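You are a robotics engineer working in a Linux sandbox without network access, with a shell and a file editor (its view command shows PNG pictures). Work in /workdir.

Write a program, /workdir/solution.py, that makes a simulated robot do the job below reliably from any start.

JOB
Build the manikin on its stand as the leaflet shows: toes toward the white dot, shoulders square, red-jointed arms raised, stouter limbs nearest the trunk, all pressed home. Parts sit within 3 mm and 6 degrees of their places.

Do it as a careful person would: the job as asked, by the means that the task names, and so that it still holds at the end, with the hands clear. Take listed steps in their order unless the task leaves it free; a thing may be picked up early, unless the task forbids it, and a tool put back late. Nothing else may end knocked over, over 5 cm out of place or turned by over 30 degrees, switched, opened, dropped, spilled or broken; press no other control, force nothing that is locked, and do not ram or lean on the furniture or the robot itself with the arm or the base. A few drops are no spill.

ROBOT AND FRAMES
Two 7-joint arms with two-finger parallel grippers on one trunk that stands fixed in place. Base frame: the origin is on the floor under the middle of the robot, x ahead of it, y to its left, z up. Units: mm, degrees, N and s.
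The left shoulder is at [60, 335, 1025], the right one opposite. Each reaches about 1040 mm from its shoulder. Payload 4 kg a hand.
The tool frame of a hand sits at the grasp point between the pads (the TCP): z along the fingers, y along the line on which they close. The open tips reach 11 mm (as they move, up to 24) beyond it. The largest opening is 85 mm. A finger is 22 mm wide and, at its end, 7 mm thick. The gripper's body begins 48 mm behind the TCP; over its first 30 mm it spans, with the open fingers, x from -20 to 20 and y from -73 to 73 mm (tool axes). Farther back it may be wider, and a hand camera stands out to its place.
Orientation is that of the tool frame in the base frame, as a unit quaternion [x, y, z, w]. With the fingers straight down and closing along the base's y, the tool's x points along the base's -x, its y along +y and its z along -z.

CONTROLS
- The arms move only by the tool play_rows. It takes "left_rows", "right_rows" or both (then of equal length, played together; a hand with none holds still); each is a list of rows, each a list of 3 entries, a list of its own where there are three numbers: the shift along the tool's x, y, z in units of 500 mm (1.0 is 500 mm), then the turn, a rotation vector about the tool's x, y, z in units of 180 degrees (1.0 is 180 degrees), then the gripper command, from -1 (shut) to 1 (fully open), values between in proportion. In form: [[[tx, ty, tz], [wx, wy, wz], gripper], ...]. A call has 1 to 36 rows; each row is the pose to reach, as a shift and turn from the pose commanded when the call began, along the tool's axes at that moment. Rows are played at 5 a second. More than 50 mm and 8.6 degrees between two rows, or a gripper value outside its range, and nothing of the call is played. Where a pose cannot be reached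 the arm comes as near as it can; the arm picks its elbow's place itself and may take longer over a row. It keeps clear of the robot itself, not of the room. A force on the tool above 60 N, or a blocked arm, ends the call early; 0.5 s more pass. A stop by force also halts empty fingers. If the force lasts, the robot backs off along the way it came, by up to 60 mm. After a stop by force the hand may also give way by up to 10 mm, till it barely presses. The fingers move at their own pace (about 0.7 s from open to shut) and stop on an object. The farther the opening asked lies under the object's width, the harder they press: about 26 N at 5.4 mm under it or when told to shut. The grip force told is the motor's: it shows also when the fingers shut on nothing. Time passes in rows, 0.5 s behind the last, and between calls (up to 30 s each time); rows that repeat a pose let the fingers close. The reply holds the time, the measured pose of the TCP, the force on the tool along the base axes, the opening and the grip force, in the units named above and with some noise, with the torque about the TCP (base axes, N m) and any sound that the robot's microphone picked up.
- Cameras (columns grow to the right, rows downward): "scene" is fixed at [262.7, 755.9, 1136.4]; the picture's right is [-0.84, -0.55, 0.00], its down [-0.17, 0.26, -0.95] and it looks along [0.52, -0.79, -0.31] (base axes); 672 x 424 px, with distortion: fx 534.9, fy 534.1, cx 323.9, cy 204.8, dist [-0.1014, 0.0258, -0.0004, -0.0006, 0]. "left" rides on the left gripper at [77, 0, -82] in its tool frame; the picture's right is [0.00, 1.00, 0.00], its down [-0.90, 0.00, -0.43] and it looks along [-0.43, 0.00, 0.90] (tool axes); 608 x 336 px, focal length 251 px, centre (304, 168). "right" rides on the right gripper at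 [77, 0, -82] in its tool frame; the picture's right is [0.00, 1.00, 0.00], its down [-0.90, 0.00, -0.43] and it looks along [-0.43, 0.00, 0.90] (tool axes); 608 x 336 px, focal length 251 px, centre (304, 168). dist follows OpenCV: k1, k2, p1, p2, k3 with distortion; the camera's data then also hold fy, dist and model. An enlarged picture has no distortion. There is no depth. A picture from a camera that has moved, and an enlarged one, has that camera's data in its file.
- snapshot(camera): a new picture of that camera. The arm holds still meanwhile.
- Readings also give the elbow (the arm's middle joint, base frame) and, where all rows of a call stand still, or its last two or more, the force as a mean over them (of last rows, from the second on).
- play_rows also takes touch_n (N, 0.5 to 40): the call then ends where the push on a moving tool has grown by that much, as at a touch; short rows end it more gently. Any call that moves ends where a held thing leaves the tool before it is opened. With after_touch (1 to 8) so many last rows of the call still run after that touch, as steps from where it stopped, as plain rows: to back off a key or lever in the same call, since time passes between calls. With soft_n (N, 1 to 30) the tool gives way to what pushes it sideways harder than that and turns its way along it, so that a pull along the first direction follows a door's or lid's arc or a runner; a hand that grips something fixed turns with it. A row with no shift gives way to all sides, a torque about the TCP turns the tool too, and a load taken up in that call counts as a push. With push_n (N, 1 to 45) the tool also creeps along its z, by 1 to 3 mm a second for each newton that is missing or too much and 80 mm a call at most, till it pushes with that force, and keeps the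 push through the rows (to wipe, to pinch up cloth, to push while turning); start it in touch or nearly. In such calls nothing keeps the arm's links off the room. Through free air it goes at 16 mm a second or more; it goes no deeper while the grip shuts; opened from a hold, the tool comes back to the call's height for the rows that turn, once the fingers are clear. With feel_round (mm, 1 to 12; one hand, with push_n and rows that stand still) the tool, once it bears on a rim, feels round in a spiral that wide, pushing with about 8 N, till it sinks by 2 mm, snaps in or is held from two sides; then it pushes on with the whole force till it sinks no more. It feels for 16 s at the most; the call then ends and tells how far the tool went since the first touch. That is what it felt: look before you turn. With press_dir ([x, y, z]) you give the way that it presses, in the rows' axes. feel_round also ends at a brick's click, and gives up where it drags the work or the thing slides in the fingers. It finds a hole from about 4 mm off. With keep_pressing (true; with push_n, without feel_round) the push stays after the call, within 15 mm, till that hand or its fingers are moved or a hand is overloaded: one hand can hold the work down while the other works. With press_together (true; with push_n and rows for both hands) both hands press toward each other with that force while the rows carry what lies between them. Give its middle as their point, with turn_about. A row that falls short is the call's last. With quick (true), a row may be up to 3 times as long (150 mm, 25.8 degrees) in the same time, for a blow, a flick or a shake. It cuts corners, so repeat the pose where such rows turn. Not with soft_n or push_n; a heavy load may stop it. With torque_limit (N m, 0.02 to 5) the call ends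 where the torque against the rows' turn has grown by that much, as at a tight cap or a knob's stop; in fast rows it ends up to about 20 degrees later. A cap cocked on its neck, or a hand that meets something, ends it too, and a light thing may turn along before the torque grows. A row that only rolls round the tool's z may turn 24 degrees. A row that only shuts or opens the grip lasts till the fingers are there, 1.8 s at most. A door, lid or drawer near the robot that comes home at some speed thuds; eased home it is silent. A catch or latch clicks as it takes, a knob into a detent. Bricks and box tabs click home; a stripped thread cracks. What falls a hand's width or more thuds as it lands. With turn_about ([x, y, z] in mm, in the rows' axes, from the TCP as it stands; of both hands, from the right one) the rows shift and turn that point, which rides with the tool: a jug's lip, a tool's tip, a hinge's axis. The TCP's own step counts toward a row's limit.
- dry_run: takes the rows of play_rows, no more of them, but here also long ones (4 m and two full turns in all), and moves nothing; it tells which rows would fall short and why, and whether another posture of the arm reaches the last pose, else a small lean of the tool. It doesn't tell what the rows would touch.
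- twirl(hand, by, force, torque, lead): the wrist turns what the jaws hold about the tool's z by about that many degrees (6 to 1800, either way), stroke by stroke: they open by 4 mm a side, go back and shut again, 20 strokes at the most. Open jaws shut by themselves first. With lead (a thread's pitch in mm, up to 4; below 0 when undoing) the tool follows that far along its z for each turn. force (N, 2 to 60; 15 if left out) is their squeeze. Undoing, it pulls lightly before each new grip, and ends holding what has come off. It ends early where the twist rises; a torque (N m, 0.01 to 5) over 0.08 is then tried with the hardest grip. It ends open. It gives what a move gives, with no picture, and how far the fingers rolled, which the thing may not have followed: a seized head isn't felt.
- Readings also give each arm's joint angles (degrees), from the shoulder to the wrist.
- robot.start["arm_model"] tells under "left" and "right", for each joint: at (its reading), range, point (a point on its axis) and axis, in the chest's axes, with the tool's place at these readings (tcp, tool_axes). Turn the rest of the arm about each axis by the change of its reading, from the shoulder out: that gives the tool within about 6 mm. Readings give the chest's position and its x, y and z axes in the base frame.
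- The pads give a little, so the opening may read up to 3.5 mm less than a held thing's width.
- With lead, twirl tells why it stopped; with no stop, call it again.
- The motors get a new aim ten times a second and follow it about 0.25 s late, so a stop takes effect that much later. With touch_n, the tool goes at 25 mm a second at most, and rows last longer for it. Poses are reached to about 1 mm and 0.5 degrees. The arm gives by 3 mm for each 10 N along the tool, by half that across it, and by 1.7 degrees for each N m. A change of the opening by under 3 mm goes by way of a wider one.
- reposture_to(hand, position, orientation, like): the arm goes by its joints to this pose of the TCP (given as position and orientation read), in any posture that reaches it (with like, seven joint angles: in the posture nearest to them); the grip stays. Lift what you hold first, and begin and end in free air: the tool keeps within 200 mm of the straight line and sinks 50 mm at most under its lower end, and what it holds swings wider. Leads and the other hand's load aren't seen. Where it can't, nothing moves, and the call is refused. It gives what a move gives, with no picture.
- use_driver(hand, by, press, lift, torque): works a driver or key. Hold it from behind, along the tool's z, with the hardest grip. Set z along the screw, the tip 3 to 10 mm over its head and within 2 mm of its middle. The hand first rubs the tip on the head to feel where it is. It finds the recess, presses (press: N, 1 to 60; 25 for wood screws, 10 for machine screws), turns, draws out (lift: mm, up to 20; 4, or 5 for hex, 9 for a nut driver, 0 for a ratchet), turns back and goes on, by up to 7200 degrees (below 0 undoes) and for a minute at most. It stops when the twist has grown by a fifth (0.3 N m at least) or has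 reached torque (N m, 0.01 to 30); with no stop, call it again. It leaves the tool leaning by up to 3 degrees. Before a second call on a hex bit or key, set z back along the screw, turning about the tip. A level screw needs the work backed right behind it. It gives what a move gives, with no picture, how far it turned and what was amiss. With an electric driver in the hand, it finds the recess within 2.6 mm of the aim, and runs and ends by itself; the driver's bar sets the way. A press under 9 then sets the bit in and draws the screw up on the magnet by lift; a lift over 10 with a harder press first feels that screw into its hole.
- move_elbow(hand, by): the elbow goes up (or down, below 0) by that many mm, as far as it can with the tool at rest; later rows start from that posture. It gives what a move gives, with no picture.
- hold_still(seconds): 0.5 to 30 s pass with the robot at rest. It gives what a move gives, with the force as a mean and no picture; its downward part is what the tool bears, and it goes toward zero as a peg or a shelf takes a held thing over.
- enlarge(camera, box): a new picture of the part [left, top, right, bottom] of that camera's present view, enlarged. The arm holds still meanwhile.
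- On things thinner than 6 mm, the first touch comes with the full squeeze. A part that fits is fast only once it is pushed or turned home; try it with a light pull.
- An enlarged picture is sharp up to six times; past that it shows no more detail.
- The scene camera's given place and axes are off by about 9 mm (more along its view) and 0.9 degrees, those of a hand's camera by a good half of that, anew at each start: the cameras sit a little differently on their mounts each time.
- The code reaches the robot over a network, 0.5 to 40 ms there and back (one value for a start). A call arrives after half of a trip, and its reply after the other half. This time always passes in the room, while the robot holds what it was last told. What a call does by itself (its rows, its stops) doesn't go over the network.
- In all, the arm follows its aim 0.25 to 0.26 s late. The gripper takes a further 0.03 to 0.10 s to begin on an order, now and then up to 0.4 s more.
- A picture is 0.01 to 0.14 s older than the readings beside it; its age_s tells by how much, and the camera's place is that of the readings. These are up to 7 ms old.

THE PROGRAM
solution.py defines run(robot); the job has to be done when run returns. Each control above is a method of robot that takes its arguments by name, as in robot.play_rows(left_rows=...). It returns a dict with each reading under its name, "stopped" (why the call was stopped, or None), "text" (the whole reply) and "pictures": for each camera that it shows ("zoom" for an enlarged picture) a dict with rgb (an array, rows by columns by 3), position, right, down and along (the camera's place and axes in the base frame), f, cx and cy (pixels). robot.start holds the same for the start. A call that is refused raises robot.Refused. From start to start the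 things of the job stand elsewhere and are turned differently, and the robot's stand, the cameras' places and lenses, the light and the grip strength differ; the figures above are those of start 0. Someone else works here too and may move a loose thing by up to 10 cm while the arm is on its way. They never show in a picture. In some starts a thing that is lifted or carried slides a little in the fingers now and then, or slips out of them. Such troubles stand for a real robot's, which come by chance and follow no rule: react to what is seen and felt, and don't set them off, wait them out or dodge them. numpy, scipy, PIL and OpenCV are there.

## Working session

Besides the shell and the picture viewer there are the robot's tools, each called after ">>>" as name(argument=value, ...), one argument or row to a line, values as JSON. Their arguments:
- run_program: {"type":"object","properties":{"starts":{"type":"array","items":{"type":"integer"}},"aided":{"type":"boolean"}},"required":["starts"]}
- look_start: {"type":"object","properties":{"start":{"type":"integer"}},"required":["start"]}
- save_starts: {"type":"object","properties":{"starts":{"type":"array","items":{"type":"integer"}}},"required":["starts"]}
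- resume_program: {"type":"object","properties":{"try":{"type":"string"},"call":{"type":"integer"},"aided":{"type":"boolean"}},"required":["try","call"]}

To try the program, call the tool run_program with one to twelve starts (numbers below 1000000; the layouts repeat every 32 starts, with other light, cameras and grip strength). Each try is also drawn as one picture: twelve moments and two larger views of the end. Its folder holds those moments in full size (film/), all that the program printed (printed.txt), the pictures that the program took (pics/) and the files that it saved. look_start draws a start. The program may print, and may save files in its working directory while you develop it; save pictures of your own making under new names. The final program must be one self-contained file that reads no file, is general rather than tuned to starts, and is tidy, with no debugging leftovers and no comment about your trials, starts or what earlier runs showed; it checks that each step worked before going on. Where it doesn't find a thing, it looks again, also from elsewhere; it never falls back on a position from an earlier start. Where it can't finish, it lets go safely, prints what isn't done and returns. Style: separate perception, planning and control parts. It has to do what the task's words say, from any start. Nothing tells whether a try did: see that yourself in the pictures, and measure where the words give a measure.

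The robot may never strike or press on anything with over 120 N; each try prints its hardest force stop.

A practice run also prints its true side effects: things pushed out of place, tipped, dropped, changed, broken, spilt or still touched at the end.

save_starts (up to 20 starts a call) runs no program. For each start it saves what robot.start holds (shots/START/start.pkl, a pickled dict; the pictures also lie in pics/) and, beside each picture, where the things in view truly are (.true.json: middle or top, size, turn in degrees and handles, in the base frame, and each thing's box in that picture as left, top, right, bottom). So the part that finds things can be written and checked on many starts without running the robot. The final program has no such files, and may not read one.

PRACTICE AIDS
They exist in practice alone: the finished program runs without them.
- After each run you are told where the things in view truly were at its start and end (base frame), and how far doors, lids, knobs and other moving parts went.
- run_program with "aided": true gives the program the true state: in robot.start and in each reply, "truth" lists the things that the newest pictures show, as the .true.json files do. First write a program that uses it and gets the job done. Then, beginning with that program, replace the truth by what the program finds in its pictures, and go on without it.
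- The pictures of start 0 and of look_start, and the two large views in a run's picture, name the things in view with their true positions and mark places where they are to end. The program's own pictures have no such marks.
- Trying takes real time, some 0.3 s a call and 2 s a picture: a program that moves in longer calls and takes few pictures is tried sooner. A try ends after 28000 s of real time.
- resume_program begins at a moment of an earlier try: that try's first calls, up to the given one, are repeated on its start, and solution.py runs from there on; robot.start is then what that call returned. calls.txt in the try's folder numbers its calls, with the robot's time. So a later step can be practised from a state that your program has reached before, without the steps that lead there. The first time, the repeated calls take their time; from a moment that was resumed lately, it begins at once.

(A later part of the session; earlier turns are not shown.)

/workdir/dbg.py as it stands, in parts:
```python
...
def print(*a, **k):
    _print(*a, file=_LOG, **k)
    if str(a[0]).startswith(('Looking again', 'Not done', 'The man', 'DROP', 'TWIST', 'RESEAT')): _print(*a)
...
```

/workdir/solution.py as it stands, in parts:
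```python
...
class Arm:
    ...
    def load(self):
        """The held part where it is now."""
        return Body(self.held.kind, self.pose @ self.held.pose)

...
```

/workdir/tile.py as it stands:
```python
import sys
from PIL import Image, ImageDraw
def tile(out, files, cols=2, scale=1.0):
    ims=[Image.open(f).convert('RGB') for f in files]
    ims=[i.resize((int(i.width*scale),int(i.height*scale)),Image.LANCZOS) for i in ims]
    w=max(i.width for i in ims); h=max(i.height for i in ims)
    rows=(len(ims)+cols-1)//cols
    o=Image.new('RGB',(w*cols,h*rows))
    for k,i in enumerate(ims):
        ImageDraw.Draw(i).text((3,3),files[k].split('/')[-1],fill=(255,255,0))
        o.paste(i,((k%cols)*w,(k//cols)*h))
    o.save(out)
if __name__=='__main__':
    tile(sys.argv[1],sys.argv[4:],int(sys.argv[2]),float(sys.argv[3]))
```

```bash
cd /workdir && sed -n 508,535p runs/035_start10/log.txt | cut -c1-200; echo; sed -n 449,470p runs/035_start12/log.txt | cut -c1-200; echo; grep -h -A9 "RESEAT hand" runs/035_start{5,6,11,13,15}/log.txt | grep -v "fit\|STATE" | cut -c1-150 | head -90
```

```text
PLAN hand left at [ 664. -238.  762.] az -5 -11 lean 62 45 w 13.5 cost 0.6 3.9
  fit205 see_part hand [ 0.61 -0.59  0.    0.    0.   -0.11] 1.00 [(92, 100)] at [ 668.28 -240.05  749.44] tilt 17.8
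  fit206 see_part hand [-0.46 -0.03  0.    0.    0.    0.05] 1.00 [(115, 100)] at [ 667.82 -240.09  749.44] tilt 17.8
  fingers left 0 13.6 38.8 [0.23 0.29 0.38] [  68.   75.   19.   60. -107.  -36.   50.] 1539.2
  fit207 see_bearers forearm [ 0.84  0.99  0.03 -0.    0.    0.  ] 0.88 [(65, 87)] at [744.68 -35.95 967.21] tilt 0.0
  fit208 see_bearers forearm [-0.14 -1.21  0.   -0.    0.    0.  ] 0.98 [(64, 98)] at [744.54 -37.16 967.18] tilt 0.0
  fit209 register forearm [-0.36  0.    1.18 -0.    0.    0.  ] 0.88 [(74, 87)] at [744.18 -37.15 968.36] tilt 0.0
  fit210 see_held hand [ 0.91  0.29 -0.51  3.86 -0.14  1.58] 0.78 [(38, 63), (31, 96)] at [ 717.41  -32.63 1011.85] tilt 3.5
  fit211 see_held hand [ 0.9   0.2  -0.51  4.4  -0.34  4.03] 0.83 [(39, 71), (31, 96)] at [ 717.38  -32.7  1011.86] tilt 4.1
  fit212 see_held hand [ 1.16  0.42 -0.49  3.36  0.95  6.33] 0.78 [(37, 62), (32, 96)] at [ 717.5   -32.63 1011.86] tilt 3.3
  fit213 see_held hand [  0.56   1.6    0.27   3.15  -1.24 -11.48] 0.71 [(52, 55), (31, 96)] at [ 717.14  -33.68 1012.61] tilt 2.9
  fit214 see_held hand [ 0.45  0.01 -1.89 -4.77 -1.9  -1.39] 0.82 [(46, 69), (31, 100)] at [ 717.89  -29.98 1010.52] tilt 5.3
  fit215 see_held hand [ 1.43  0.92 -0.47  0.75  2.29 -2.86] 0.88 [(36, 80), (31, 96)] at [ 717.58  -32.45 1011.87] tilt 2.6
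  above [ 0.41 -0.54  9.41]
     [ 0.01 -0.84  2.41] [-0.4  0.3 -0. ] 12.9 0
  fingers left 23.9 24.3 0.1 [-0.07 -0.08 -0.22] [  27.   42.  -16.   64. -137.  -42.  132.] 1567.7
  fit216 examine hand [-0.19 -0.09  2.01  0.11  0.18 -3.09] 1.00 [(77, 100), (97, 100)] at [ 744.3   -37.22 1000.19] tilt 0.2
  DEV hand (26.5, 241) 28.8 True
STATE 1264 15
 RESEAT hand 28.8 True
  fit217 see_part hand [-0.23  0.24  0.01  0.    0.   -1.49] 0.89 [(87, 88)] at [ 744.31  -36.92 1000.2 ] tilt 0.0
  fit218 see_part hand [ 0.33  0.07  0.01 -0.    0.    0.02] 1.00 [(89, 100)] at [ 744.64  -36.85 1000.21] tilt 0.0
  fingers right 0 13.1 39.0 [0.08 0.23 0.03] [ -9.  57. -80.  80. -85. -61. 118.] 1586.7
   >> right 1589.6 _p2  ['heard: snap']
  fingers right 24.1 24.1 0.1 [0.17 0.11 0.09] [  9.  57. -69.  67. -84. -80.  95.] 1591.0
  fit219 examine hand [-0.18 -0.17  0.31  0.05  0.2  18.03] 0.72 [(130, 93), (88, 39)] at [744.32 -37.32 998.5 ] tilt 0.2
  DEV hand (26.5, 241) 17.7 False
STATE 1283 15

PLAN hand right at [ 675. -105.  744.] az 111 4 lean 29 65 w 13.5 cost 4.5 7.7
  fit179 see_part hand [0.25 2.25 0.03 0.   0.   0.07] 0.90 [(112, 90)] at [670.88 -90.26 745.01] tilt 94.0
  fit180 see_part hand [-0.2  -0.25  0.03  0.    0.    0.26] 0.89 [(123, 89)] at [670.63 -90.53 745.03] tilt 94.0
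  fingers right 0 13.3 42.4 [ 0.59 -0.41  1.26] [-10.  82. -66.  45.  37.  76. -94.] 1258.7
  fit181 see_bearers forearm [ 0.32 -0.77  0.02  0.    0.    0.  ] 0.94 [(118, 94)] at [742.36 -70.86 967.6 ] tilt 0.0
  fit182 see_bearers forearm [ 0.59  0.73  0.01 -0.    0.   -0.  ] 0.73 [(22, 72)] at [742.96 -70.14 967.58] tilt 0.0
  fit183 register forearm [-0.89  0.12  0.9   0.    0.    0.  ] 0.96 [(142, 95)] at [742.07 -70.01 968.48] tilt 0.0
  fit184 see_held hand [ 0.13 -0.03  0.24 -2.31 -2.04 10.28] 0.97 [(88, 95), (74, 98)] at [ 716.22  -72.03 1012.89] tilt 3.2
  above [ 0.02 -0.07 10.19]
  fingers right 23.8 23.9 0.0 [0.1  0.05 0.06] [  12.   46.  -44.   96.  116.   67. -119.] 1278.1
  fit185 examine hand [-0.6   0.15  2.03 -0.04  0.16 10.12] 0.98 [(142, 97), (124, 98)] at [ 742.32  -70.   1000.61] tilt 0.2
  DEV hand (26.5, 241) 10.2 True
STATE 1094 16
 RESEAT hand 10.2 True
  fit186 see_part hand [-0.85  0.11  0.   -0.    0.    0.83] 0.93 [(84, 92)] at [ 742.1   -70.02 1000.61] tilt 0.0
  fit187 see_part hand [ 0.14  0.31 -0.   -0.   -0.   -0.15] 1.00 [(85, 100)] at [ 742.25  -69.71 1000.6 ] tilt 0.0
  fingers right 0 13.1 41.8 [ 0.15 -0.1  -0.1 ] [-10.  46. -64.  83.  82.  47. -63.] 1293.7
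   >> right 1295.4 _p2  ['heard: snap']
  fingers right 24.1 24.0 0.1 [-0.14  0.12 -0.03] [ -2.  46. -59.  81.  84.  55. -74.] 1296.8
  fit188 examine hand [-0.18 -0.66  0.43  0.11  0.03  8.78] 0.85 [(139, 94), (82, 67)] at [742.77 -70.77 999.01] tilt 0.1
  DEV hand (26.5, 241) 9.0 False
  fit189 <genexpr> stand [-0.87  0.04 -0.    0.    0.   -0.1 ] 0.97 [(334, 97), (393, 96)] at [740.23 -43.67 757.58] tilt 0.0

 RESEAT hand 18.5 True
  fingers right 0 13.2 23.0 [ 0.02 -0.26  0.12] [ 35.  38.  23.  75. -49.  33.  49.] 1014.4
  fingers right 24.2 24.7 0.1 [-0.01  0.13  0.16] [ 52.  41.  41.  76. -41.  29.  20.] 1017.8
  DEV hand (-26.5, 241) -0.2 True
Looking again: the stand may have turned with the hand.
--
 RESEAT hand 0.5 True
  fingers left 0 13.0 23.1 [ 0.05 -0.24 -0.05] [ 60.  52.  52.  58.  -4.  52. -51.] 1075.9
  above [-0.07  0.11  3.1 ]
   >> left 1077.4 _p2  ['heard: snap']
     [0.33 1.01 1.5 ] [-0.7  0.7  4.8] 13.0 1
     [0.53 0.61 1.5 ] [-0.9  0.8  5.8] 13.0 1
     [0.83 1.41 1.1 ] [-0.5  1.6  8.4] 13.0 1
     unload [-0.   0.2  3.4] 13.0 1
--
 RESEAT hand -2.3 True
  fingers right 0 13.0 22.5 [0.   0.13 0.2 ] [ 30.  36.  10.  76. -11.  24.   5.] 1132.1
  above [0.49 0.32 1.82]
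   >> right 1133.4 _p2  ['heard: snap']
     [-0.01  0.12  0.32] [ 0.4 -0.6  2. ] 13.0 1
  fingers right 24.0 23.7 0.0 [ 0.22 -0.22  0.53] [ 30.  36.  10.  77. -11.  23.   5.] 1134.7
  DEV hand (26.5, 241) 0.8 False
--
 RESEAT hand 1.4 True
  fingers right 0 13.1 23.5 [ 0.13 -0.04 -0.24] [ 16.  48. -43.  66.  70.  48. -61.] 978.0
  above [-0.96  0.48  1.89]
     [-0.86  0.18  1.29] [-0.2  0.3  1.3] 13.1 0
   >> right 980.5 _p2  ['heard: snap']
     [-1.16  0.28 -0.01] [-0.2 -0.   2.6] 13.1 1
     unload [-0.3  0.3  1.7] 13.1 1
  fingers right 24.1 24.5 0.1 [ 0.14 -0.05  0.31] [ 16.  48. -44.  66.  72.  49. -62.] 982.9
--
 RESEAT hand -1.0 True
  fingers right 0 13.2 23.8 [0.1  0.07 0.  ] [ 12.  44. -37.  70.  64.  42. -57.] 1033.1
  above [ 0.08 -0.23  1.19]
     [ 0.28 -0.23  0.79] [ 0.1 -0.4  1.4] 13.2 0
   >> right 1035.5 _p2  ['heard: snap']
     [ 0.18 -0.23 -0.41] [-0.2 -0.3  2.5] 13.2 1
  fingers right 24.2 24.7 0.0 [ 0.05 -0.19  0.33] [ 12.  44. -37.  70.  65.  42. -58.] 1036.8
--
 RESEAT hand 0.6 True
  fingers right 0 13.1 37.9 [-0.08 -0.09 -0.13] [ 18.  40. -28.  73.  55.  36. -53.] 1016.6
  above [0.55 0.2  1.89]
     [-0.45  0.2   1.39] [-0.1  0.1  1.9] 13.1 0
   >> right 1019.1 _p2  ['heard: snap']
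     [-0.55  0.4   0.19] [0.1 0.3 2.7] 13.1 1
     unload [-0.2  0.6  3. ] 13.1 1
     unload [0.3 0.  1.5] 13.1 1
--
 RESEAT hand 27.1 True
  fingers right 0 13.2 37.3 [-0.12  0.07 -0.23] [  14.   38.   -6.   72.  151.  -32. -133.] 1070.3
  fingers right 24.2 24.1 0.1 [-0.13  0.01 -0.01] [  47.   39.   36.   77.  145.  -27. -164.] 1074.3
  DEV hand (26.5, 241) -3.3 True
Looking again: the stand may have turned with the hand.
--
 RESEAT hand 1.6 True
  fingers left 0 13.0 37.7 [ 0.12 -0.2   0.09] [ 46.  49.  14.  51.  31.  57. -68.] 1134.6
  above [-0.19 -0.12  2.13]
     [-0.09 -0.22  1.63] [ 0.2 -0.1  1.3] 13.0 0
   >> left 1137.2 _p2  ['heard: snap']
     [-0.29 -0.32  0.73] [-0.  -0.1  2.6] 13.0 1
     unload [-0.1  0.4  2.6] 13.0 1
     unload [-0.1  0.2  1.1] 13.0 1
--
 RESEAT hand -0.1 True
  fingers left 0 13.2 21.9 [-0.03  0.23  0.05] [ 10.  47. -44.  68.  75.  55. -71.] 1040.6
  above [0.9  0.28 1.79]
     [0.8  0.28 1.49] [0.2 0.1 1.1] 13.2 0
   >> left 1043.3 _p2  ['heard: snap']
     [ 1.3  -0.02  0.39] [-0.3 -0.1  2.6] 13.2 1
     unload [0.1 0.1 2.6] 13.2 1
     unload [-0.3  0.3  1.2] 13.2 1
--
 RESEAT hand 6.5 True
  fingers right 0 13.2 21.9 [ 0.13  0.1  -0.16] [  1.  63. -82.  68. -79. -70. 117.] 1425.0
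  fingers right 24.2 24.6 0.0 [ 0.08 -0.15 -0.25] [  6.  62. -78.  64. -78. -75. 110.] 1427.9
  DEV hand (26.5, 241) -1.1 True
Looking again: the stand may have turned with the hand.
--
 RESEAT hand 0.4 True
  fingers left 0 13.2 22.5 [ 0.13  0.15 -0.1 ] [ 30.  45. -12.  60.  49.  47. -63.] 1479.7
  above [-0.83  0.02  1.77]
     [-1.83  0.22  1.47] [ 0.  -0.3  1.7] 13.2 0
   >> left 1482.4 _p2  ['heard: snap']
     [-1.93 -0.08  0.47] [-0.2 -0.3  2.8] 13.2 1
     unload [-0.2 -0.6  1.4] 13.2 1
  fingers left 24.2 24.8 0.0 [ 0.28 -0.03  0.11] [ 30.  45. -12.  60.  49.  47. -63.] 1484.8
--
 RESEAT hand 4.2 True
  fingers left 0 13.1 35.0 [0.03 0.19 0.13] [  9.  46. -46.  70.  68.  42. -53.] 670.8
```

```bash
cd /workdir && grep -n "PLAN\|RELAY\|RESCUE\|RESEAT\|Looking\|DROP\|Not done\|TRUTH\|SURVEY\|FALLEN" runs/035_start46/log.txt | grep -v "\[\] None" | cut -c1-210
```

```text
24:  SURVEY wanted {} lying []
26:PLAN foot right at [ 648. -206.  756.] az 13 -7 lean 45 45 w 14.1 cost 1.9 2.7
36:DROP foot [729. -59. 779.]
37:Looking again: the foot was let fall.
46:  FALLEN13 [707. -48. 755.] 5 ['foot'] [0.7  0.95 0.34 0.31 0.96 0.88 0.96 0.14] ('foot', array([702.3, -55.6, 765.1]), 'tilt 0', 'gap 0.6') cpu 61
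47:  SURVEY wanted {} lying []
49:PLAN foot left at [702. -56. 765.] az -6 -7 lean 45 45 w 14.1 cost 1.9 2.7
55:Looking again: the fingers missed the foot.
64:  FALLEN19 [717. -51. 755.] 5 ['foot'] [0.62 0.96 0.61 0.36 0.95 0.85 0.96 0.13] ('foot', array([711.9, -58.7, 764.8]), 'tilt 0', 'gap 0.3') cpu 47
65:  SURVEY wanted {} lying []
67:PLAN foot left at [712. -59. 765.] az -10 -7 lean 25 25 w 14.1 cost 2.8 3.5
75:DROP foot [727. -60. 775.]
76:Looking again: the foot was let fall.
83:  SURVEY wanted {} lying []
85: RESEAT foot -0.9 True
100:PLAN foot left at [668. 209. 756.] az 15 -7 lean 45 45 w 14.4 cost 2.4 3.7
105:Looking again: the fingers missed the foot.
113:  SURVEY wanted {} lying []
115:PLAN foot right at [668. 212. 756.] az 0 -7 lean 45 45 w 14.4 cost 2.4 5.3
131:PLAN shin left at [762. 193. 771.] az -10 -27 lean 45 45 w 14.4 cost 0.2 0.2
147:PLAN shin right at [ 734. -197.  771.] az 10 73 lean 45 45 w 14.4 cost 0.2 0.8
162:PLAN thigh left at [716. 367. 772.] az 0 -27 lean 45 45 w 19.6 cost 0.2 0.2
178:PLAN thigh right at [ 774. -372.  772.] az -0 73 lean 45 45 w 19.6 cost 0.2 0.9
183:DROP thigh [729. -86. 850.]
184:Looking again: the thigh was let fall.
200:  FALLEN76 [ 706. -144.  755.] 5 ['thigh'] [0.94 0.27] ('thigh', array([ 710.7, -143.7,  749.2]), 'tilt 85', 'gap 0.2') cpu 13
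201:  SURVEY wanted {} lying [('thigh', array([ 711., -144.,  749.]), 85)]
202:  TRUTH thigh {((738.0, -35.0, 846.0), -102.0), ((711.0, -136.0, 749.0), 160.0)}
204:PLAN thigh right at [ 711. -144.  749.] az 90 43 lean 5 90 w 19.6 cost 4.4 6.4
220:PLAN hip block left at [739. 281. 760.] az 15 -7 lean 45 45 w 43.7 cost 0.6 1.2
238:PLAN waist ball left at [649. 308. 756.] az 20 -47 lean 45 45 w 22.7 cost 1.8 2.5
243:Looking again: the waist ball slipped out of the fingers.
265:  FALLEN102 [673. 259. 755.] 5 ['waist ball', 'forearm', 'hand'] [0.93 0.92 0.18 0.22 0.36 0.4  0.38 0.36] ('waist ball', array([657.1, 310. , 756. ]), 'tilt 0', 'gap -0.1') cpu 47
266:  FALLEN103 [673. 259. 755.] 5 ['forearm', 'hand'] [0.44 0.42 0.97 0.51 0.53 0.48] ('hand', array([668.8, 260.7, 762.4]), 'tilt 0', 'gap -0.1') cpu 42
268:  FALLEN105 [658. 310. 755.] 5 ['forearm'] [0.93 0.69] ('forearm', array([644.5, 358. , 764.8]), 'tilt 0', 'gap 0.3') cpu 13
269:  SURVEY wanted {} lying []
271:PLAN waist ball left at [657. 310. 756.] az 39 -17 lean 45 45 w 22.7 cost 1.8 2.9
276:Looking again: the waist ball slipped out of the fingers.
299:  FALLEN117 [755.  24. 755.] 5 ['waist ball', 'upper arm', 'forearm', 'hand'] [0.95 0.96 0.36 0.35 0.43 0.42 0.42 0.4  0.39 0.52] ('waist ball', array([762.6,  14.9, 747.1]), 'tilt 0', 'gap 0.0') cpu 67
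301:  FALLEN119 [702. 158. 755.] 5 ['upper arm', 'forearm', 'hand'] [0.97 0.72 0.45 0.44 0.44 0.34 0.44 0.37] ('upper arm', array([693. , 164.5, 767.6]), 'tilt 0', 'gap 0.0') cpu 51
303:  FALLEN121 [673. 260. 755.] 5 ['forearm', 'hand'] [0.44 0.42 0.97 0.46 0.57 0.44] ('hand', array([668.7, 261.1, 762.4]), 'tilt 0', 'gap -0.1') cpu 36
305:  FALLEN123 [650. 361. 755.] 5 ['forearm'] [0.98 0.75] ('forearm', array([644.4, 358.4, 764.6]), 'tilt 0', 'gap -0.0') cpu 14
306:  SURVEY wanted {} lying []
308:PLAN none
309:RESCUE none
310:Looking again: no waist ball can be taken.
334:  FALLEN133 [755.  24. 755.] 5 ['waist ball', 'upper arm', 'forearm', 'hand'] [0.95 0.97 0.38 0.41 0.43 0.4  0.43 0.39 0.43 0.49] ('waist ball', array([762.8,  14.8, 747. ]), 'tilt 0', 'gap -0.1') cpu 52
336:  FALLEN135 [701. 158. 755.] 5 ['upper arm', 'forearm', 'hand'] [0.98 0.73 0.45 0.47 0.52 0.35 0.42 0.31] ('upper arm', array([692.9, 164.5, 767.4]), 'tilt 0', 'gap -0.2') cpu 51
338:  FALLEN137 [672. 260. 755.] 5 ['forearm', 'hand'] [0.4  0.42 0.96 0.51 0.56 0.45] ('hand', array([668.6, 261.1, 762.7]), 'tilt 0', 'gap 0.1') cpu 30
340:  FALLEN139 [650. 361. 755.] 5 ['forearm'] [0.98 0.74] ('forearm', array([644.4, 358.3, 764.6]), 'tilt 0', 'gap -0.0') cpu 10
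341:  SURVEY wanted {} lying []
343:PLAN none
344:RESCUE none
345:Looking again: no waist ball can be taken.
370:  FALLEN149 [755.  24. 755.] 5 ['waist ball', 'upper arm', 'forearm', 'hand'] [0.95 0.99 0.48 0.4  0.4  0.36 0.43 0.4  0.38 0.42] ('waist ball', array([762.7,  14.9, 747. ]), 'tilt 0', 'gap -0.1') cpu 58
372:  FALLEN151 [701. 158. 755.] 5 ['upper arm', 'forearm', 'hand'] [0.98 0.71 0.45 0.46 0.44 0.32 0.47 0.4 ] ('upper arm', array([692.9, 164.5, 767.6]), 'tilt 0', 'gap 0.0') cpu 39
374:  FALLEN153 [672. 260. 755.] 5 ['forearm', 'hand'] [0.43 0.42 0.99 0.5  0.55 0.45] ('hand', array([668.7, 261.2, 762.5]), 'tilt 0', 'gap -0.0') cpu 33
376:  FALLEN155 [650. 361. 755.] 5 ['forearm'] [0.96 0.74] ('forearm', array([644.4, 358.3, 764.5]), 'tilt 0', 'gap -0.1') cpu 13
377:  SURVEY wanted {} lying []
379:PLAN none
380:RESCUE none
381:Looking again: no waist ball can be taken.
405:  FALLEN165 [755.  24. 755.] 5 ['waist ball', 'upper arm', 'forearm', 'hand'] [0.93 0.91 0.38 0.33 0.44 0.41 0.45 0.41 0.42 0.5 ] ('waist ball', array([762.6,  14.8, 747. ]), 'tilt 0', 'gap -0.1') cpu 61
407:  FALLEN167 [701. 158. 755.] 5 ['upper arm', 'forearm', 'hand'] [0.96 0.71 0.45 0.44 0.47 0.39 0.44 0.32] ('upper arm', array([692.9, 164.5, 767.5]), 'tilt 0', 'gap -0.1') cpu 56
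409:  FALLEN169 [673. 260. 755.] 5 ['forearm', 'hand'] [0.43 0.44 1.   0.48 0.58 0.45] ('hand', array([668.7, 261.2, 762.7]), 'tilt 0', 'gap 0.2') cpu 36
411:  FALLEN171 [650. 361. 755.] 5 ['forearm'] [0.97 0.74] ('forearm', array([644.3, 358.3, 764.9]), 'tilt 0', 'gap 0.3') cpu 11
412:  SURVEY wanted {} lying []
414:PLAN none
415:RESCUE none
416:Looking again: no waist ball can be taken.
417:Not done: one waist ball is not mounted; one chest is not mounted; one head is not mounted; one upper arm is not mounted; one upper arm is not mounted; one forearm is not mounted; one forearm is not mounted
```

```bash
cd /workdir && sed -n '6,24p;49,56p;100,106p;238,244p;271,277p' runs/035_start46/log.txt | cut -c1-200; sed -n '255,264p' runs/035_start46/log.txt | cut -c1-200; cat runs/035_start46/printed.txt | tail -30 | cut -c1-300
```

```text
  fit1 <genexpr> stand [-0.4   0.13 -0.   -0.   -0.    0.09] 0.80 [(260, 71), (258, 89)] at [735.85 -47.38 758.07] tilt 0.0
  id [741. 280. 755.] ('hip block', array([739., 280., 760.]))
  id [696. 156. 755.] ('upper arm', array([688., 163., 768.]))
  id [667. 209. 755.] ('foot', array([668., 209., 756.]))
  id [665. 258. 755.] ('hand', array([662., 259., 763.]))
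  id [781. 185. 755.] ('shin', array([762., 193., 771.]))
  id [649. 307. 755.] ('waist ball', array([649., 307., 756.]))
  id [640. 358. 755.] ('forearm', array([636., 356., 765.]))
  id [733. 373. 755.] ('thigh', array([715., 367., 772.]))
  id [556. 526. 755.] None
  id [ 771. -283.  755.] ('chest', array([ 755., -284.,  769.]))
  id [ 752. -188.  755.] ('shin', array([ 735., -197.,  771.]))
  id [ 686. -302.  755.] ('upper arm', array([ 677., -302.,  768.]))
  id [ 670. -252.  755.] ('hand', array([ 666., -253.,  763.]))
  id [ 647. -206.  755.] ('foot', array([ 648., -206.,  756.]))
  id [ 699. -354.  755.] ('head', array([ 688., -351.,  767.]))
  id [ 706. -403.  755.] ('forearm', array([ 699., -399.,  765.]))
  id [ 798. -379.  755.] ('thigh', array([ 775., -372.,  772.]))
  SURVEY wanted {} lying []
PLAN foot left at [702. -56. 765.] az -6 -7 lean 45 45 w 14.1 cost 1.9 2.7
  fit14 see_part foot [-0.34 -0.33 -0.02  0.    0.   -0.25] 0.99 [(145, 98)] at [709.24 -56.75 758.6 ] tilt 0.0
  fit15 see_part foot [ 0.23  0.25 -0.01  0.   -0.    0.08] 0.97 [(145, 97)] at [709.47 -56.49 758.59] tilt 0.0
   >> left 230.1 _p2 stopped in row 3 (left hand): the held thing left the tool; the comman []
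  fingers left 0 0.1 19.1 [-0.24  0.1   0.43] [  16.   68.  -48.   82.  112.   55. -106.] 230.1
  fingers left 25.1 24.7 0.1 [ 0.08 -0.07  0.32] [  16.   68.  -48.   82.  112.   55. -106.] 231.4
Looking again: the fingers missed the foot.
  fit16 <genexpr> stand [-0.    0.07 -0.   -0.   -0.    0.09] 0.82 [(260, 73), (258, 90)] at [735.78 -47.43 758.07] tilt 0.0
PLAN foot left at [668. 209. 756.] az 15 -7 lean 45 45 w 14.4 cost 2.4 3.7
  fit32 see_part foot [-0.08  0.27 -0.    0.    0.   -0.02] 1.00 [(150, 100)] at [675.01 211.01 749.05] tilt 0.0
  fit33 see_part foot [ 0.06 -0.25  0.01 -0.    0.    0.02] 1.00 [(147, 100)] at [675.07 210.76 749.07] tilt 0.0
  fingers left 0 3.0 23.1 [-0.22 -0.28  1.59] [   1.   58.  -37.  109.  118.   57. -136.] 395.9
  fingers left 25.4 26.2 0.1 [-0.15 -0.01  0.61] [   1.   58.  -37.  109.  119.   57. -136.] 397.3
Looking again: the fingers missed the foot.
  fit34 <genexpr> stand [-0.19  0.32 -0.   -0.    0.    0.2 ] 0.93 [(321, 90), (301, 95)] at [735.8  -47.34 758.07] tilt 0.0
PLAN waist ball left at [649. 308. 756.] az 20 -47 lean 45 45 w 22.7 cost 1.8 2.5
  fit91 see_part waist ball [-0.08 -0.21  0.03 -0.    0.    0.  ] 1.00 [(134, 100)] at [648.84 307.76 749.11] tilt 0.0
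  fit92 see_part waist ball [ 0.27 -0.15  0.06 -0.    0.    0.  ] 0.95 [(156, 94)] at [649.11 307.61 749.17] tilt 0.0
  fingers left 0 19.4 28.8 [-1.5   0.07  2.22] [ -11.   56.  -38.  117.  125.   58. -140.] 739.9
   >> left 740.9 _p2 stopped in row 3 (left hand): the held thing left the tool; the comman []
Looking again: the waist ball slipped out of the fingers.
  fit93 <genexpr> stand [-0.26 -0.29 -0.    0.    0.    0.42] 0.97 [(407, 97), (358, 96)] at [735.92 -47.76 758.07] tilt 0.0
PLAN waist ball left at [657. 310. 756.] az 39 -17 lean 45 45 w 22.7 cost 1.8 2.9
  fit106 see_part waist ball [-0.18 -0.13  0.03 -0.    0.   -0.  ] 1.00 [(136, 100)] at [656.95 309.9  749.03] tilt 0.0
  fit107 see_part waist ball [ 0.07  0.03  0.06 -0.    0.   -0.  ] 0.99 [(155, 99)] at [657.02 309.93 749.09] tilt 0.0
  fingers left 0 20.3 28.4 [-0.33 -0.31  1.83] [  24.   51.    5.  106.   92.   35. -146.] 853.0
   >> left 856.5 _p2 stopped in row 8 (left hand): the held thing left the tool; the comman ['heard: thud']
Looking again: the waist ball slipped out of the fingers.
  fit108 <genexpr> stand [-0.01  0.15 -0.    0.    0.   -0.03] 0.98 [(398, 97), (351, 98)] at [735.91 -47.61 758.07] tilt 0.0
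  fit99 examine thigh [ 0.31  0.72 -0.02 -0.03 -0.01 -0.  ] 0.93 [(74, 89), (54, 98)] at [737.74 -34.64 815.05] tilt 0.0
  DEV thigh (-12.5, 57) 0.0 False
  fit100 examine hip block [-0.    0.53  0.14 -0.09  0.24 -0.29] 0.88 [(139, 79), (159, 94)] at [735.87 -47.24 861.21] tilt 0.3
  DEV hip block (0, 103) 0.3 False
  fit101 examine waist ball [ -1.95  -0.54 -11.48   0.03  -0.02  -0.  ] 0.37 [(85, 15), (87, 57)] at [733.97 -48.29 873.59] tilt 0.0
  DEV waist ball (0, 125) None False
  id [673. 259. 755.] ('hand', array([669., 261., 763.]))
  id [658. 310. 755.] ('waist ball', array([657., 310., 756.]))
  id [650. 360. 755.] ('forearm', array([645., 358., 765.]))
  id [556. 526. 755.] None
DROP foot [729. -59. 779.]
Looking again: the foot was let fall.
Looking again: the fingers missed the foot.
DROP foot [727. -60. 775.]
Looking again: the foot was let fall.
Looking again: the fingers missed the foot.
DROP thigh [729. -86. 850.]
Looking again: the thigh was let fall.
Looking again: the waist ball slipped out of the fingers.
Looking again: the waist ball slipped out of the fingers.
Looking again: no waist ball can be taken.
Looking again: no waist ball can be taken.
Looking again: no waist ball can be taken.
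Looking again: no waist ball can be taken.
Not done: one waist ball is not mounted; one chest is not mounted; one head is not mounted; one upper arm is not mounted; one upper arm is not mounted; one forearm is not mounted; one forearm is not mounted; one hand is not mounted; one hand is not mounted.
```

```bash
cd /workdir && grep -H "^CAL" runs/03[45]*/log.txt | sed 's/log.txt://' | cut -c1-200; grep "see_held\|^PLAN\|fingers .* 0 " runs/035_start46/log.txt | cut -c1-170; head -6 runs/035_start46/log.txt | cut -c1-200
```

```text
runs/034_start32/CAL 14 [ 770.71  -33.8   757.67   -0.     -0.   -111.  ] 0.87 [  3.94  -2.39 -11.1   -0.2    0.03   0.08] [-1.59  0.35 -8.93 -0.03 -0.06  0.13] [ 0.36 -0.14  0.17]
runs/034_start33/CAL 14 [761.49 -55.84 757.03  -0.    -0.   -92.35] 1.19 [ 3.89 -4.72 -0.89  0.21  0.05 -0.22] [ 2.27  1.59  1.56 -0.02 -0.06 -0.14] [0.04 0.55 0.77]
runs/034_start36/CAL 14 [755.02 -55.97 757.07   0.     0.   -81.83] 0.9 [ 3.43  4.63 -2.16 -0.02  0.34  0.05] [ 2.68  1.67  9.81 -0.56  0.2  -0.05] [ 0.62 -0.38  0.43]
runs/034_start37/CAL 14 [757.82  -2.05 758.23   0.     0.   -69.26] 0.59 [ 1.9  -3.21  3.02  0.12  0.02  0.06] [-1.91 -0.95 -2.8   0.05  0.05  0.01] [ 0.13 -0.58  1.09]
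runs/034_start44/CAL 14 [740.69 -43.68 758.05   0.     0.   -86.66] 0.86 [ 1.17 -3.64 -3.42 -0.69 -0.11 -0.23] [-1.46 -2.89 -4.22 -0.43 -0.17  0.24] [-0.21 -0.22  1.12]
runs/034_start45/CAL 14 [779.33  19.93 757.73   0.     0.   -88.43] 0.61 [-0.61 -0.37  2.74  0.11 -0.21  0.16] [ 8.84  0.23  0.91 -0.23  0.19 -0.01] [-0.47 -0.51  1.15]
runs/034_start47/CAL 14 [ 749.2   -55.28  756.75   -0.     -0.   -113.43] 1.42 [ 4.72 -3.    1.68 -0.12 -0.27 -0.52] [-2.98 -2.38 -1.21  0.05 -0.29 -0.33] [-0.62  0.71  0.85]
runs/034_start48/CAL 14 [ 758.54   13.45  757.48   -0.     -0.   -123.9 ] 0.64 [-0.92 -1.04  5.61 -0.12  0.3  -0.14] [-3.18  2.09 -0.07 -0.03  0.3  -0.23] [ 0.59 -0.18  0.21]
runs/034_start49/CAL 14 [ 753.6   -10.99  757.86   -0.     -0.   -107.27] 0.54 [ 3.89  4.43 -3.24  0.21  0.06  0.34] [ 5.61  1.05 -1.62 -0.49 -0.64 -0.01] [-0.21 -0.02  0.09]
runs/034_start50/CAL 14 [761.89  -3.19 757.61   0.     0.   -84.73] 1.02 [ 0.32 -0.68  6.58  0.21  0.63 -0.05] [ 0.94  8.71 -1.13 -0.06 -0.47 -0.58] [ 0.83 -0.12  0.58]
runs/034_start51/CAL 14 [ 764.53   -4.09  756.93   -0.     -0.   -116.15] 1.02 [ 2.47 -4.06 -6.58 -0.26  0.2   0.28] [ 3.76 -2.91 -4.51 -0.28 -0.03 -0.52] [ 0.49 -0.45  0.8 ]
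runs/035_start10/CAL 14 [ 748.76  -11.13  757.18   -0.     -0.   -100.75] 0.89 [ 1.9   4.63 -9.66  0.18  0.75  0.5 ] [ 4.54 -0.12  2.41  0.33  0.06 -0.07] [-0.78 -0.45  0.13]
runs/035_start11/CAL 14 [748.42  12.21 757.67   0.     0.   -72.54] 0.53 [-0.09  3.98 -5.83 -0.49  0.18  0.79] [ 2.92 -2.2   3.41 -0.06  0.19 -0.45] [ 0.07 -0.75  0.75]
runs/035_start12/CAL 14 [740.53 -44.06 757.58   0.     0.   -86.46] 1.05 [ 2.56  2.98 -3.89 -0.15 -0.16 -0.57] [ 0.12 -3.45 -4.16 -0.57 -0.08 -0.27] [ 0.3  -0.54  1.21]
runs/035_start13/CAL 14 [779.48  19.43 758.13   0.     0.   -88.49] 0.87 [ 8.79  2.67  6.01 -0.08 -0.01  0.14] [ 2.05  1.27  2.93 -0.11 -0.01  0.02] [ 0.2  -0.69  1.81]
runs/035_start15/CAL 14 [ 749.81  -56.16  757.82   -0.     -0.   -113.37] 0.52 [-3.89  4.08 -3.    0.13 -0.22 -0.11] [ 2.96 -1.1   2.53 -0.01 -0.33 -0.04] [0.6  0.77 0.71]
runs/035_start17/CAL 14 [ 753.2   -10.74  757.07   -0.     -0.   -107.31] 0.8 [-0.85  2.11  1.34 -0.29 -0.16  0.45] [ 3.12  4.35 13.87 -0.24 -0.17 -0.36] [-0.31 -0.18 -0.27]
runs/035_start4/CAL 14 [755.25 -54.84 757.96   0.     0.   -81.99] 0.63 [-1.06 -0.78 -3.01 -0.39 -0.18 -0.15] [-1.92 -0.22 -2.21  0.26  0.3   0.58] [-0.52  0.69  0.9 ]
runs/035_start46/CAL 14 [736.24 -47.51 758.07  -0.    -0.   -97.09] 0.68 [  2.94  -3.1  -16.01  -0.05   0.31  -0.18] [-2.63 -1.64  5.04  0.12 -0.09 -0.22] [ 0.34 -0.29  0.7 ]
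runs/035_start5/CAL 14 [757.34  -1.81 757.29   0.     0.   -69.29] 0.98 [-2.21 -3.21 -5.   -0.17  0.16  0.77] [-3.43 -0.09  0.29  0.14  0.25  0.43] [-0.12 -0.73  0.39]
runs/035_start6/CAL 14 [759.47  32.67 757.71   0.     0.   -76.32] 0.56 [ 1.37 -4.73  9.96 -0.33  0.03 -0.14] [ 5.4   0.68  4.44 -0.37 -0.43  0.12] [0.92 0.03 0.49]
runs/035_start7/CAL 14 [ 758.29   15.62  757.89   -0.     -0.   -108.8 ] 0.43 [ 1.93  3.47 -8.   -0.25 -0.05  0.26] [-2.13 -0.87  4.64  0.05 -0.27 -0.34] [-0.36  0.17  0.48]
PLAN foot right at [ 648. -206.  756.] az 13 -7 lean 45 45 w 14.1 cost 1.9 2.7
  fingers right 0 13.1 29.2 [ 0.09 -0.25  0.08] [ -23.   65.  -52.  118.  143.   48. -114.] 130.7
  fit7 see_held foot [ 0.37 -0.28  0.    0.76 -0.03 -0.86] 0.87 [(36, 77), (24, 100)] at [708.5  -56.62 772.47] tilt 0.5
  fit8 see_held foot [ 0.42 -0.12 -0.11  1.58  3.32  2.27] 0.91 [(30, 90), (24, 91)] at [708.87 -56.87 772.43] tilt 3.3
  fit9 see_held foot [ 0.42 -0.14 -0.08  1.17  3.15  1.98] 0.93 [(30, 93), (24, 91)] at [708.85 -56.79 772.45] tilt 3.0
PLAN foot left at [702. -56. 765.] az -6 -7 lean 45 45 w 14.1 cost 1.9 2.7
  fingers left 0 0.1 19.1 [-0.24  0.1   0.43] [  16.   68.  -48.   82.  112.   55. -106.] 230.1
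PLAN foot left at [712. -59. 765.] az -10 -7 lean 25 25 w 14.1 cost 2.8 3.5
  fingers left 0 11.4 28.2 [ 0.17 -0.03  0.14] [ 18.  69. -45.  57.  68.  54. -59.] 314.1
  fit25 see_held foot [ 0.77 -0.34 -0.1  -0.09 -1.57 -0.69] 0.95 [(29, 82), (62, 100)] at [706.07 -54.8  770.96] tilt 1.4
  fingers right 0 13.3 29.5 [-0.24 -0.57 -0.07] [  2.  79. -76.  66.  99.  75. -78.] 368.3
PLAN foot left at [668. 209. 756.] az 15 -7 lean 45 45 w 14.4 cost 2.4 3.7
  fingers left 0 3.0 23.1 [-0.22 -0.28  1.59] [   1.   58.  -37.  109.  118.   57. -136.] 395.9
PLAN foot right at [668. 212. 756.] az 0 -7 lean 45 45 w 14.4 cost 2.4 5.3
  fingers right 0 13.3 28.7 [ 0.09 -0.24  0.12] [ 38.  88. -72.  45. 122.  79. -94.] 441.7
  fit42 see_held foot [ 0.11 -0.64  0.41 -0.57  0.19  0.83] 0.92 [(53, 84), (45, 100)] at [712.38 -31.92 772.27] tilt 0.7
PLAN shin left at [762. 193. 771.] az -10 -27 lean 45 45 w 14.4 cost 0.2 0.2
  fingers left 0 13.9 29.1 [ 0.05  0.22 -0.03] [ -12.   60.  -40.   97.  130.   31. -109.] 478.6
  fit49 see_held shin [-0.22 -0.27 -0.5   1.1  -0.19  0.  ] 0.93 [(74, 91), (113, 92)] at [711.12 -24.32 783.53] tilt 1.3
PLAN shin right at [ 734. -197.  771.] az 10 73 lean 45 45 w 14.4 cost 0.2 0.8
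  fingers right 0 14.0 29.0 [-0.11 -0.06  0.05] [-26.  79. -72. 103. 131.  58. -86.] 510.7
  fit56 see_held shin [-0.71 -0.3  -0.34  0.31 -0.07  0.  ] 0.96 [(94, 92), (121, 99)] at [726.02 -84.8  783.73] tilt 0.2
PLAN thigh left at [716. 367. 772.] az 0 -27 lean 45 45 w 19.6 cost 0.2 0.2
  fingers left 0 19.0 28.8 [0.29 0.03 0.36] [ -32.   58.  -42.  109.  142.   32. -117.] 547.1
  fit63 see_held thigh [-0.14 -0.42  4.38  0.84  0.2  -0.  ] 0.73 [(107, 96), (122, 52)] at [713.4  -23.68 832.05] tilt 0.9
  fit64 see_held thigh [-0.04 -0.4   6.32  0.77  0.7   0.  ] 0.95 [(109, 97), (110, 92)] at [713.58 -23.76 833.99] tilt 1.1
PLAN thigh right at [ 774. -372.  772.] az -0 73 lean 45 45 w 19.6 cost 0.2 0.9
  fingers right 0 18.6 28.9 [0.02 0.07 0.18] [ -3.  51.   4.  99.  22. -16. -20.] 585.5
PLAN thigh right at [ 711. -144.  749.] az 90 43 lean 5 90 w 19.6 cost 4.4 6.4
  fingers right 0 19.0 29.1 [-0.16  0.03 -0.09] [13. 65. -2. 48. -3. 66. 77.] 665.8
  fit82 see_held thigh [-0.67 -0.5   0.11  0.82 -0.29 -0.  ] 0.95 [(100, 90), (154, 98)] at [714.45 -76.53 830.81] tilt 0.9
PLAN hip block left at [739. 281. 760.] az 15 -7 lean 45 45 w 43.7 cost 0.6 1.2
  fingers left 0 40.8 28.8 [-0.17  0.01 -0.02] [ -12.   62.  -41.  100.  122.   51. -123.] 697.0
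  fit89 see_held hip block [-0.24 -0.1   0.55  0.8  -0.85  0.66] 0.89 [(101, 87), (95, 91)] at [711.81 -44.37 881.78] tilt 1.2
PLAN waist ball left at [649. 308. 756.] az 20 -47 lean 45 45 w 22.7 cost 1.8 2.5
  fingers left 0 19.4 28.8 [-1.5   0.07  2.22] [ -11.   56.  -38.  117.  125.   58. -140.] 739.9
PLAN waist ball left at [657. 310. 756.] az 39 -17 lean 45 45 w 22.7 cost 1.8 2.9
  fingers left 0 20.3 28.4 [-0.33 -0.31  1.83] [  24.   51.    5.  106.   92.   35. -146.] 853.0
PLAN none
PLAN none
PLAN none
PLAN none
  reposture left [ -6.  32. -44.  78.  22.  79. 142.] [ -45.   44.  -61.  143.  152.   48. -128.]
   -> True
  reposture right [-30.  32. -68.  87.  30.  80. 141.] [ -45.   44.  -61.  143.  152.   48. -128.]
   -> True
CAL 14 [736.24 -47.51 758.07  -0.    -0.   -97.09] 0.68 [  2.94  -3.1  -16.01  -0.05   0.31  -0.18] [-2.63 -1.64  5.04  0.12 -0.09 -0.22] [ 0.34 -0.29  0.7 ]
  fit1 <genexpr> stand [-0.4   0.13 -0.   -0.   -0.    0.09] 0.80 [(260, 71), (258, 89)] at [735.85 -47.38 758.07] tilt 0.0
```

```bash
cd /workdir && ls shots; python tile.py v/a.png 1 1.0 runs/035_start46/fit001.jpg runs/035_start46/fit033.jpg
```

```text
0
1
10
11
12
13
14
15
16
17
18
19
2
3
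4
5
6
7
8
9
```

View /workdir/v/a.png

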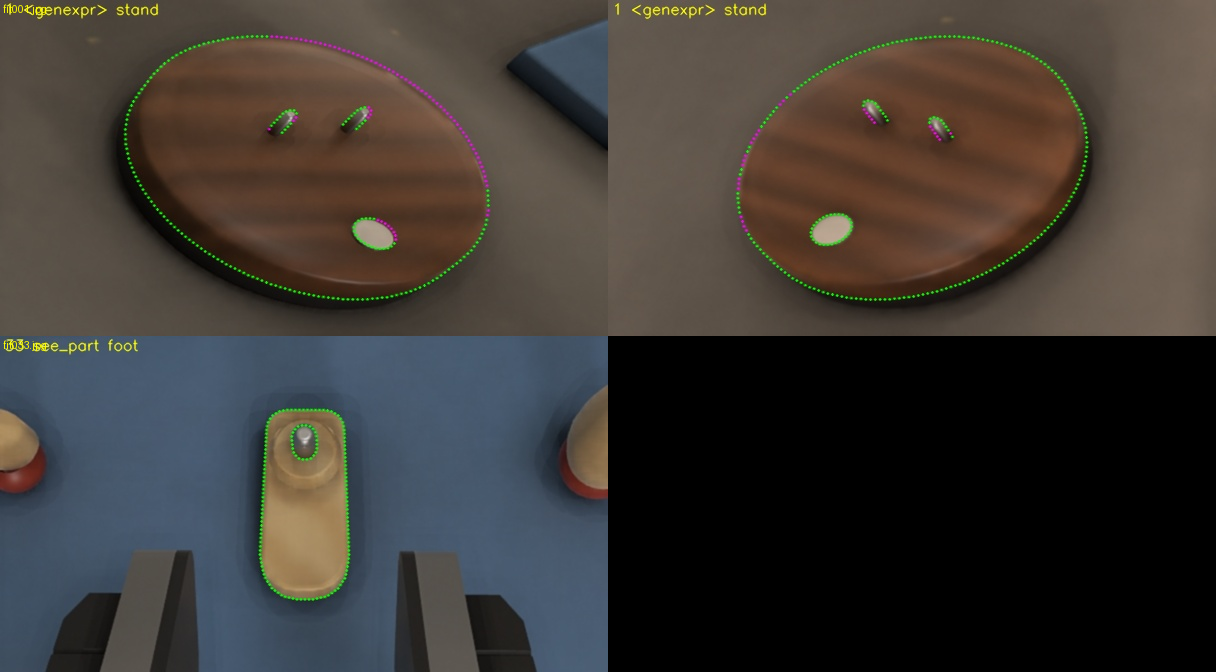

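```bash
cd /workdir && cat > t23.py <<'EOF'
import pickle
from solution import *
T=[]
for n in range(20):
    s=pickle.load(open(f'shots/{n}/start.pkl','rb'))
    im=s['pictures']['left' if n%2 else 'right']['rgb'][190:336,130:480]
    T.append(cv2.resize(im,None,fx=1.1,fy=1.1))
    print(s['left_gripper_width'],s['right_gripper_width'],end=' | ')
cv2.imwrite('v/a.png',np.vstack([np.hstack(T[i:i+4]) for i in range(0,20,4)])[...,::-1])
EOF
python t23.py
```

```text
85.2 85.2 | 85.1 85.5 | 85.3 85.3 | 85.2 85.3 | 85.3 85.4 | 85.3 85.1 | 85.3 84.9 | 85.2 85.3 | 85.2 85.2 | 85.1 85.3 | 85.4 85.3 | 85.2 85.4 | 85.3 85.1 | 85.5 85.0 | 85.1 85.2 | 85.3 85.2 | 84.8 85.1 | 85.3 85.1 | 85.0 85.1 | 85.1 85.1 | 
```

View /workdir/v/a.png

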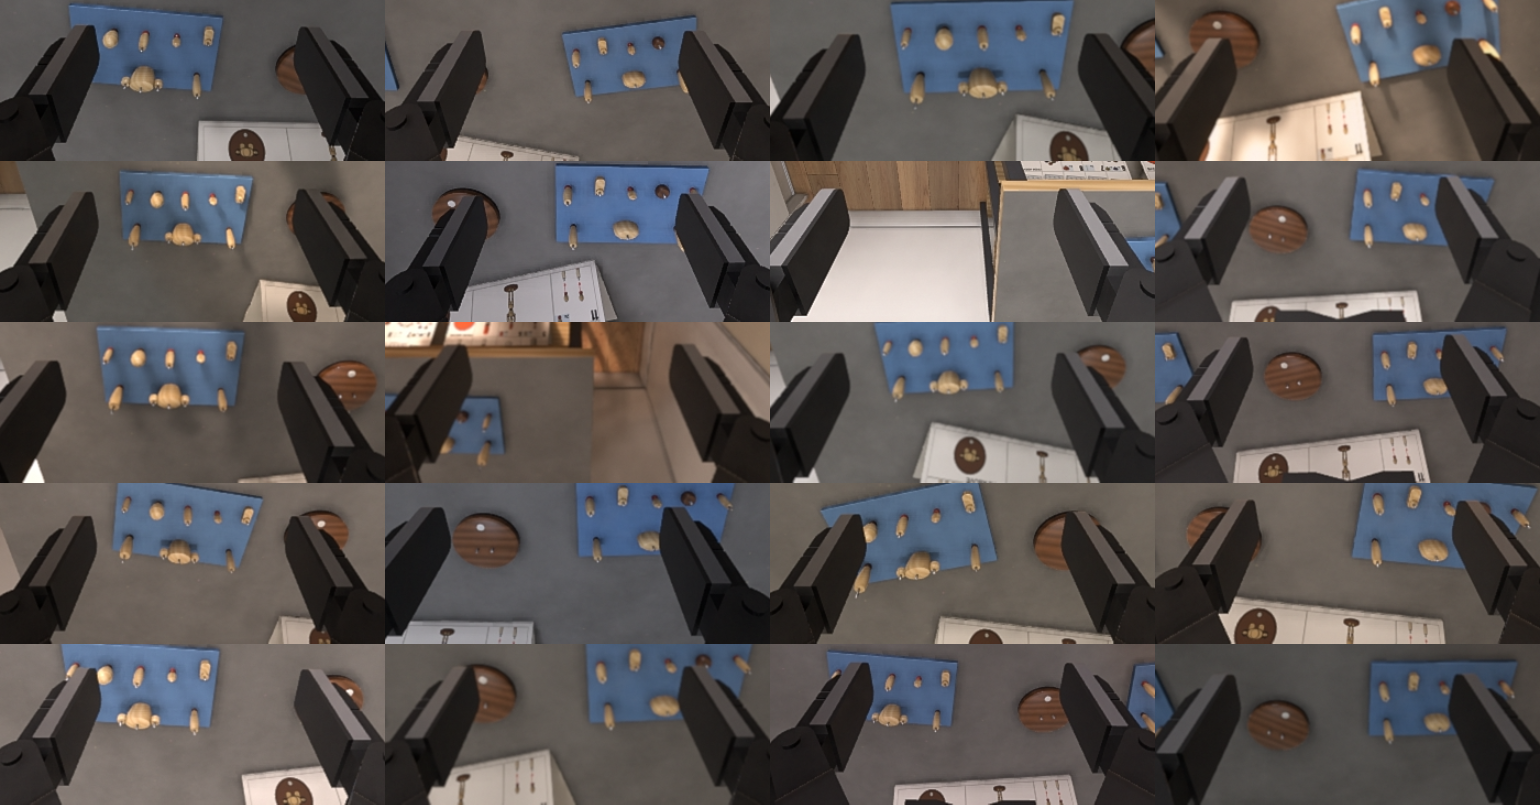

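>>> save_starts(
  starts=[32,33,36,37,44,45,46,47,48,49,50,51],
)

```text
shots/32: start.pkl, pics/000_scene.true.json, pics/000_right.true.json, pics/000_left.true.json
shots/33: start.pkl, pics/000_scene.true.json, pics/000_right.true.json, pics/000_left.true.json
shots/36: start.pkl, pics/000_scene.true.json, pics/000_right.true.json, pics/000_left.true.json
shots/37: start.pkl, pics/000_scene.true.json, pics/000_right.true.json, pics/000_left.true.json
shots/44: start.pkl, pics/000_scene.true.json, pics/000_right.true.json, pics/000_left.true.json
shots/45: start.pkl, pics/000_scene.true.json, pics/000_right.true.json, pics/000_left.true.json
shots/46: start.pkl, pics/000_scene.true.json, pics/000_right.true.json, pics/000_left.true.json
shots/47: start.pkl, pics/000_scene.true.json, pics/000_right.true.json, pics/000_left.true.json
shots/48: start.pkl, pics/000_scene.true.json, pics/000_right.true.json, pics/000_left.true.json
shots/49: start.pkl, pics/000_scene.true.json, pics/000_right.true.json, pics/000_left.true.json
shots/50: start.pkl, pics/000_scene.true.json, pics/000_right.true.json, pics/000_left.true.json
shots/51: start.pkl, pics/000_scene.true.json, pics/000_right.true.json, pics/000_left.true.json
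```

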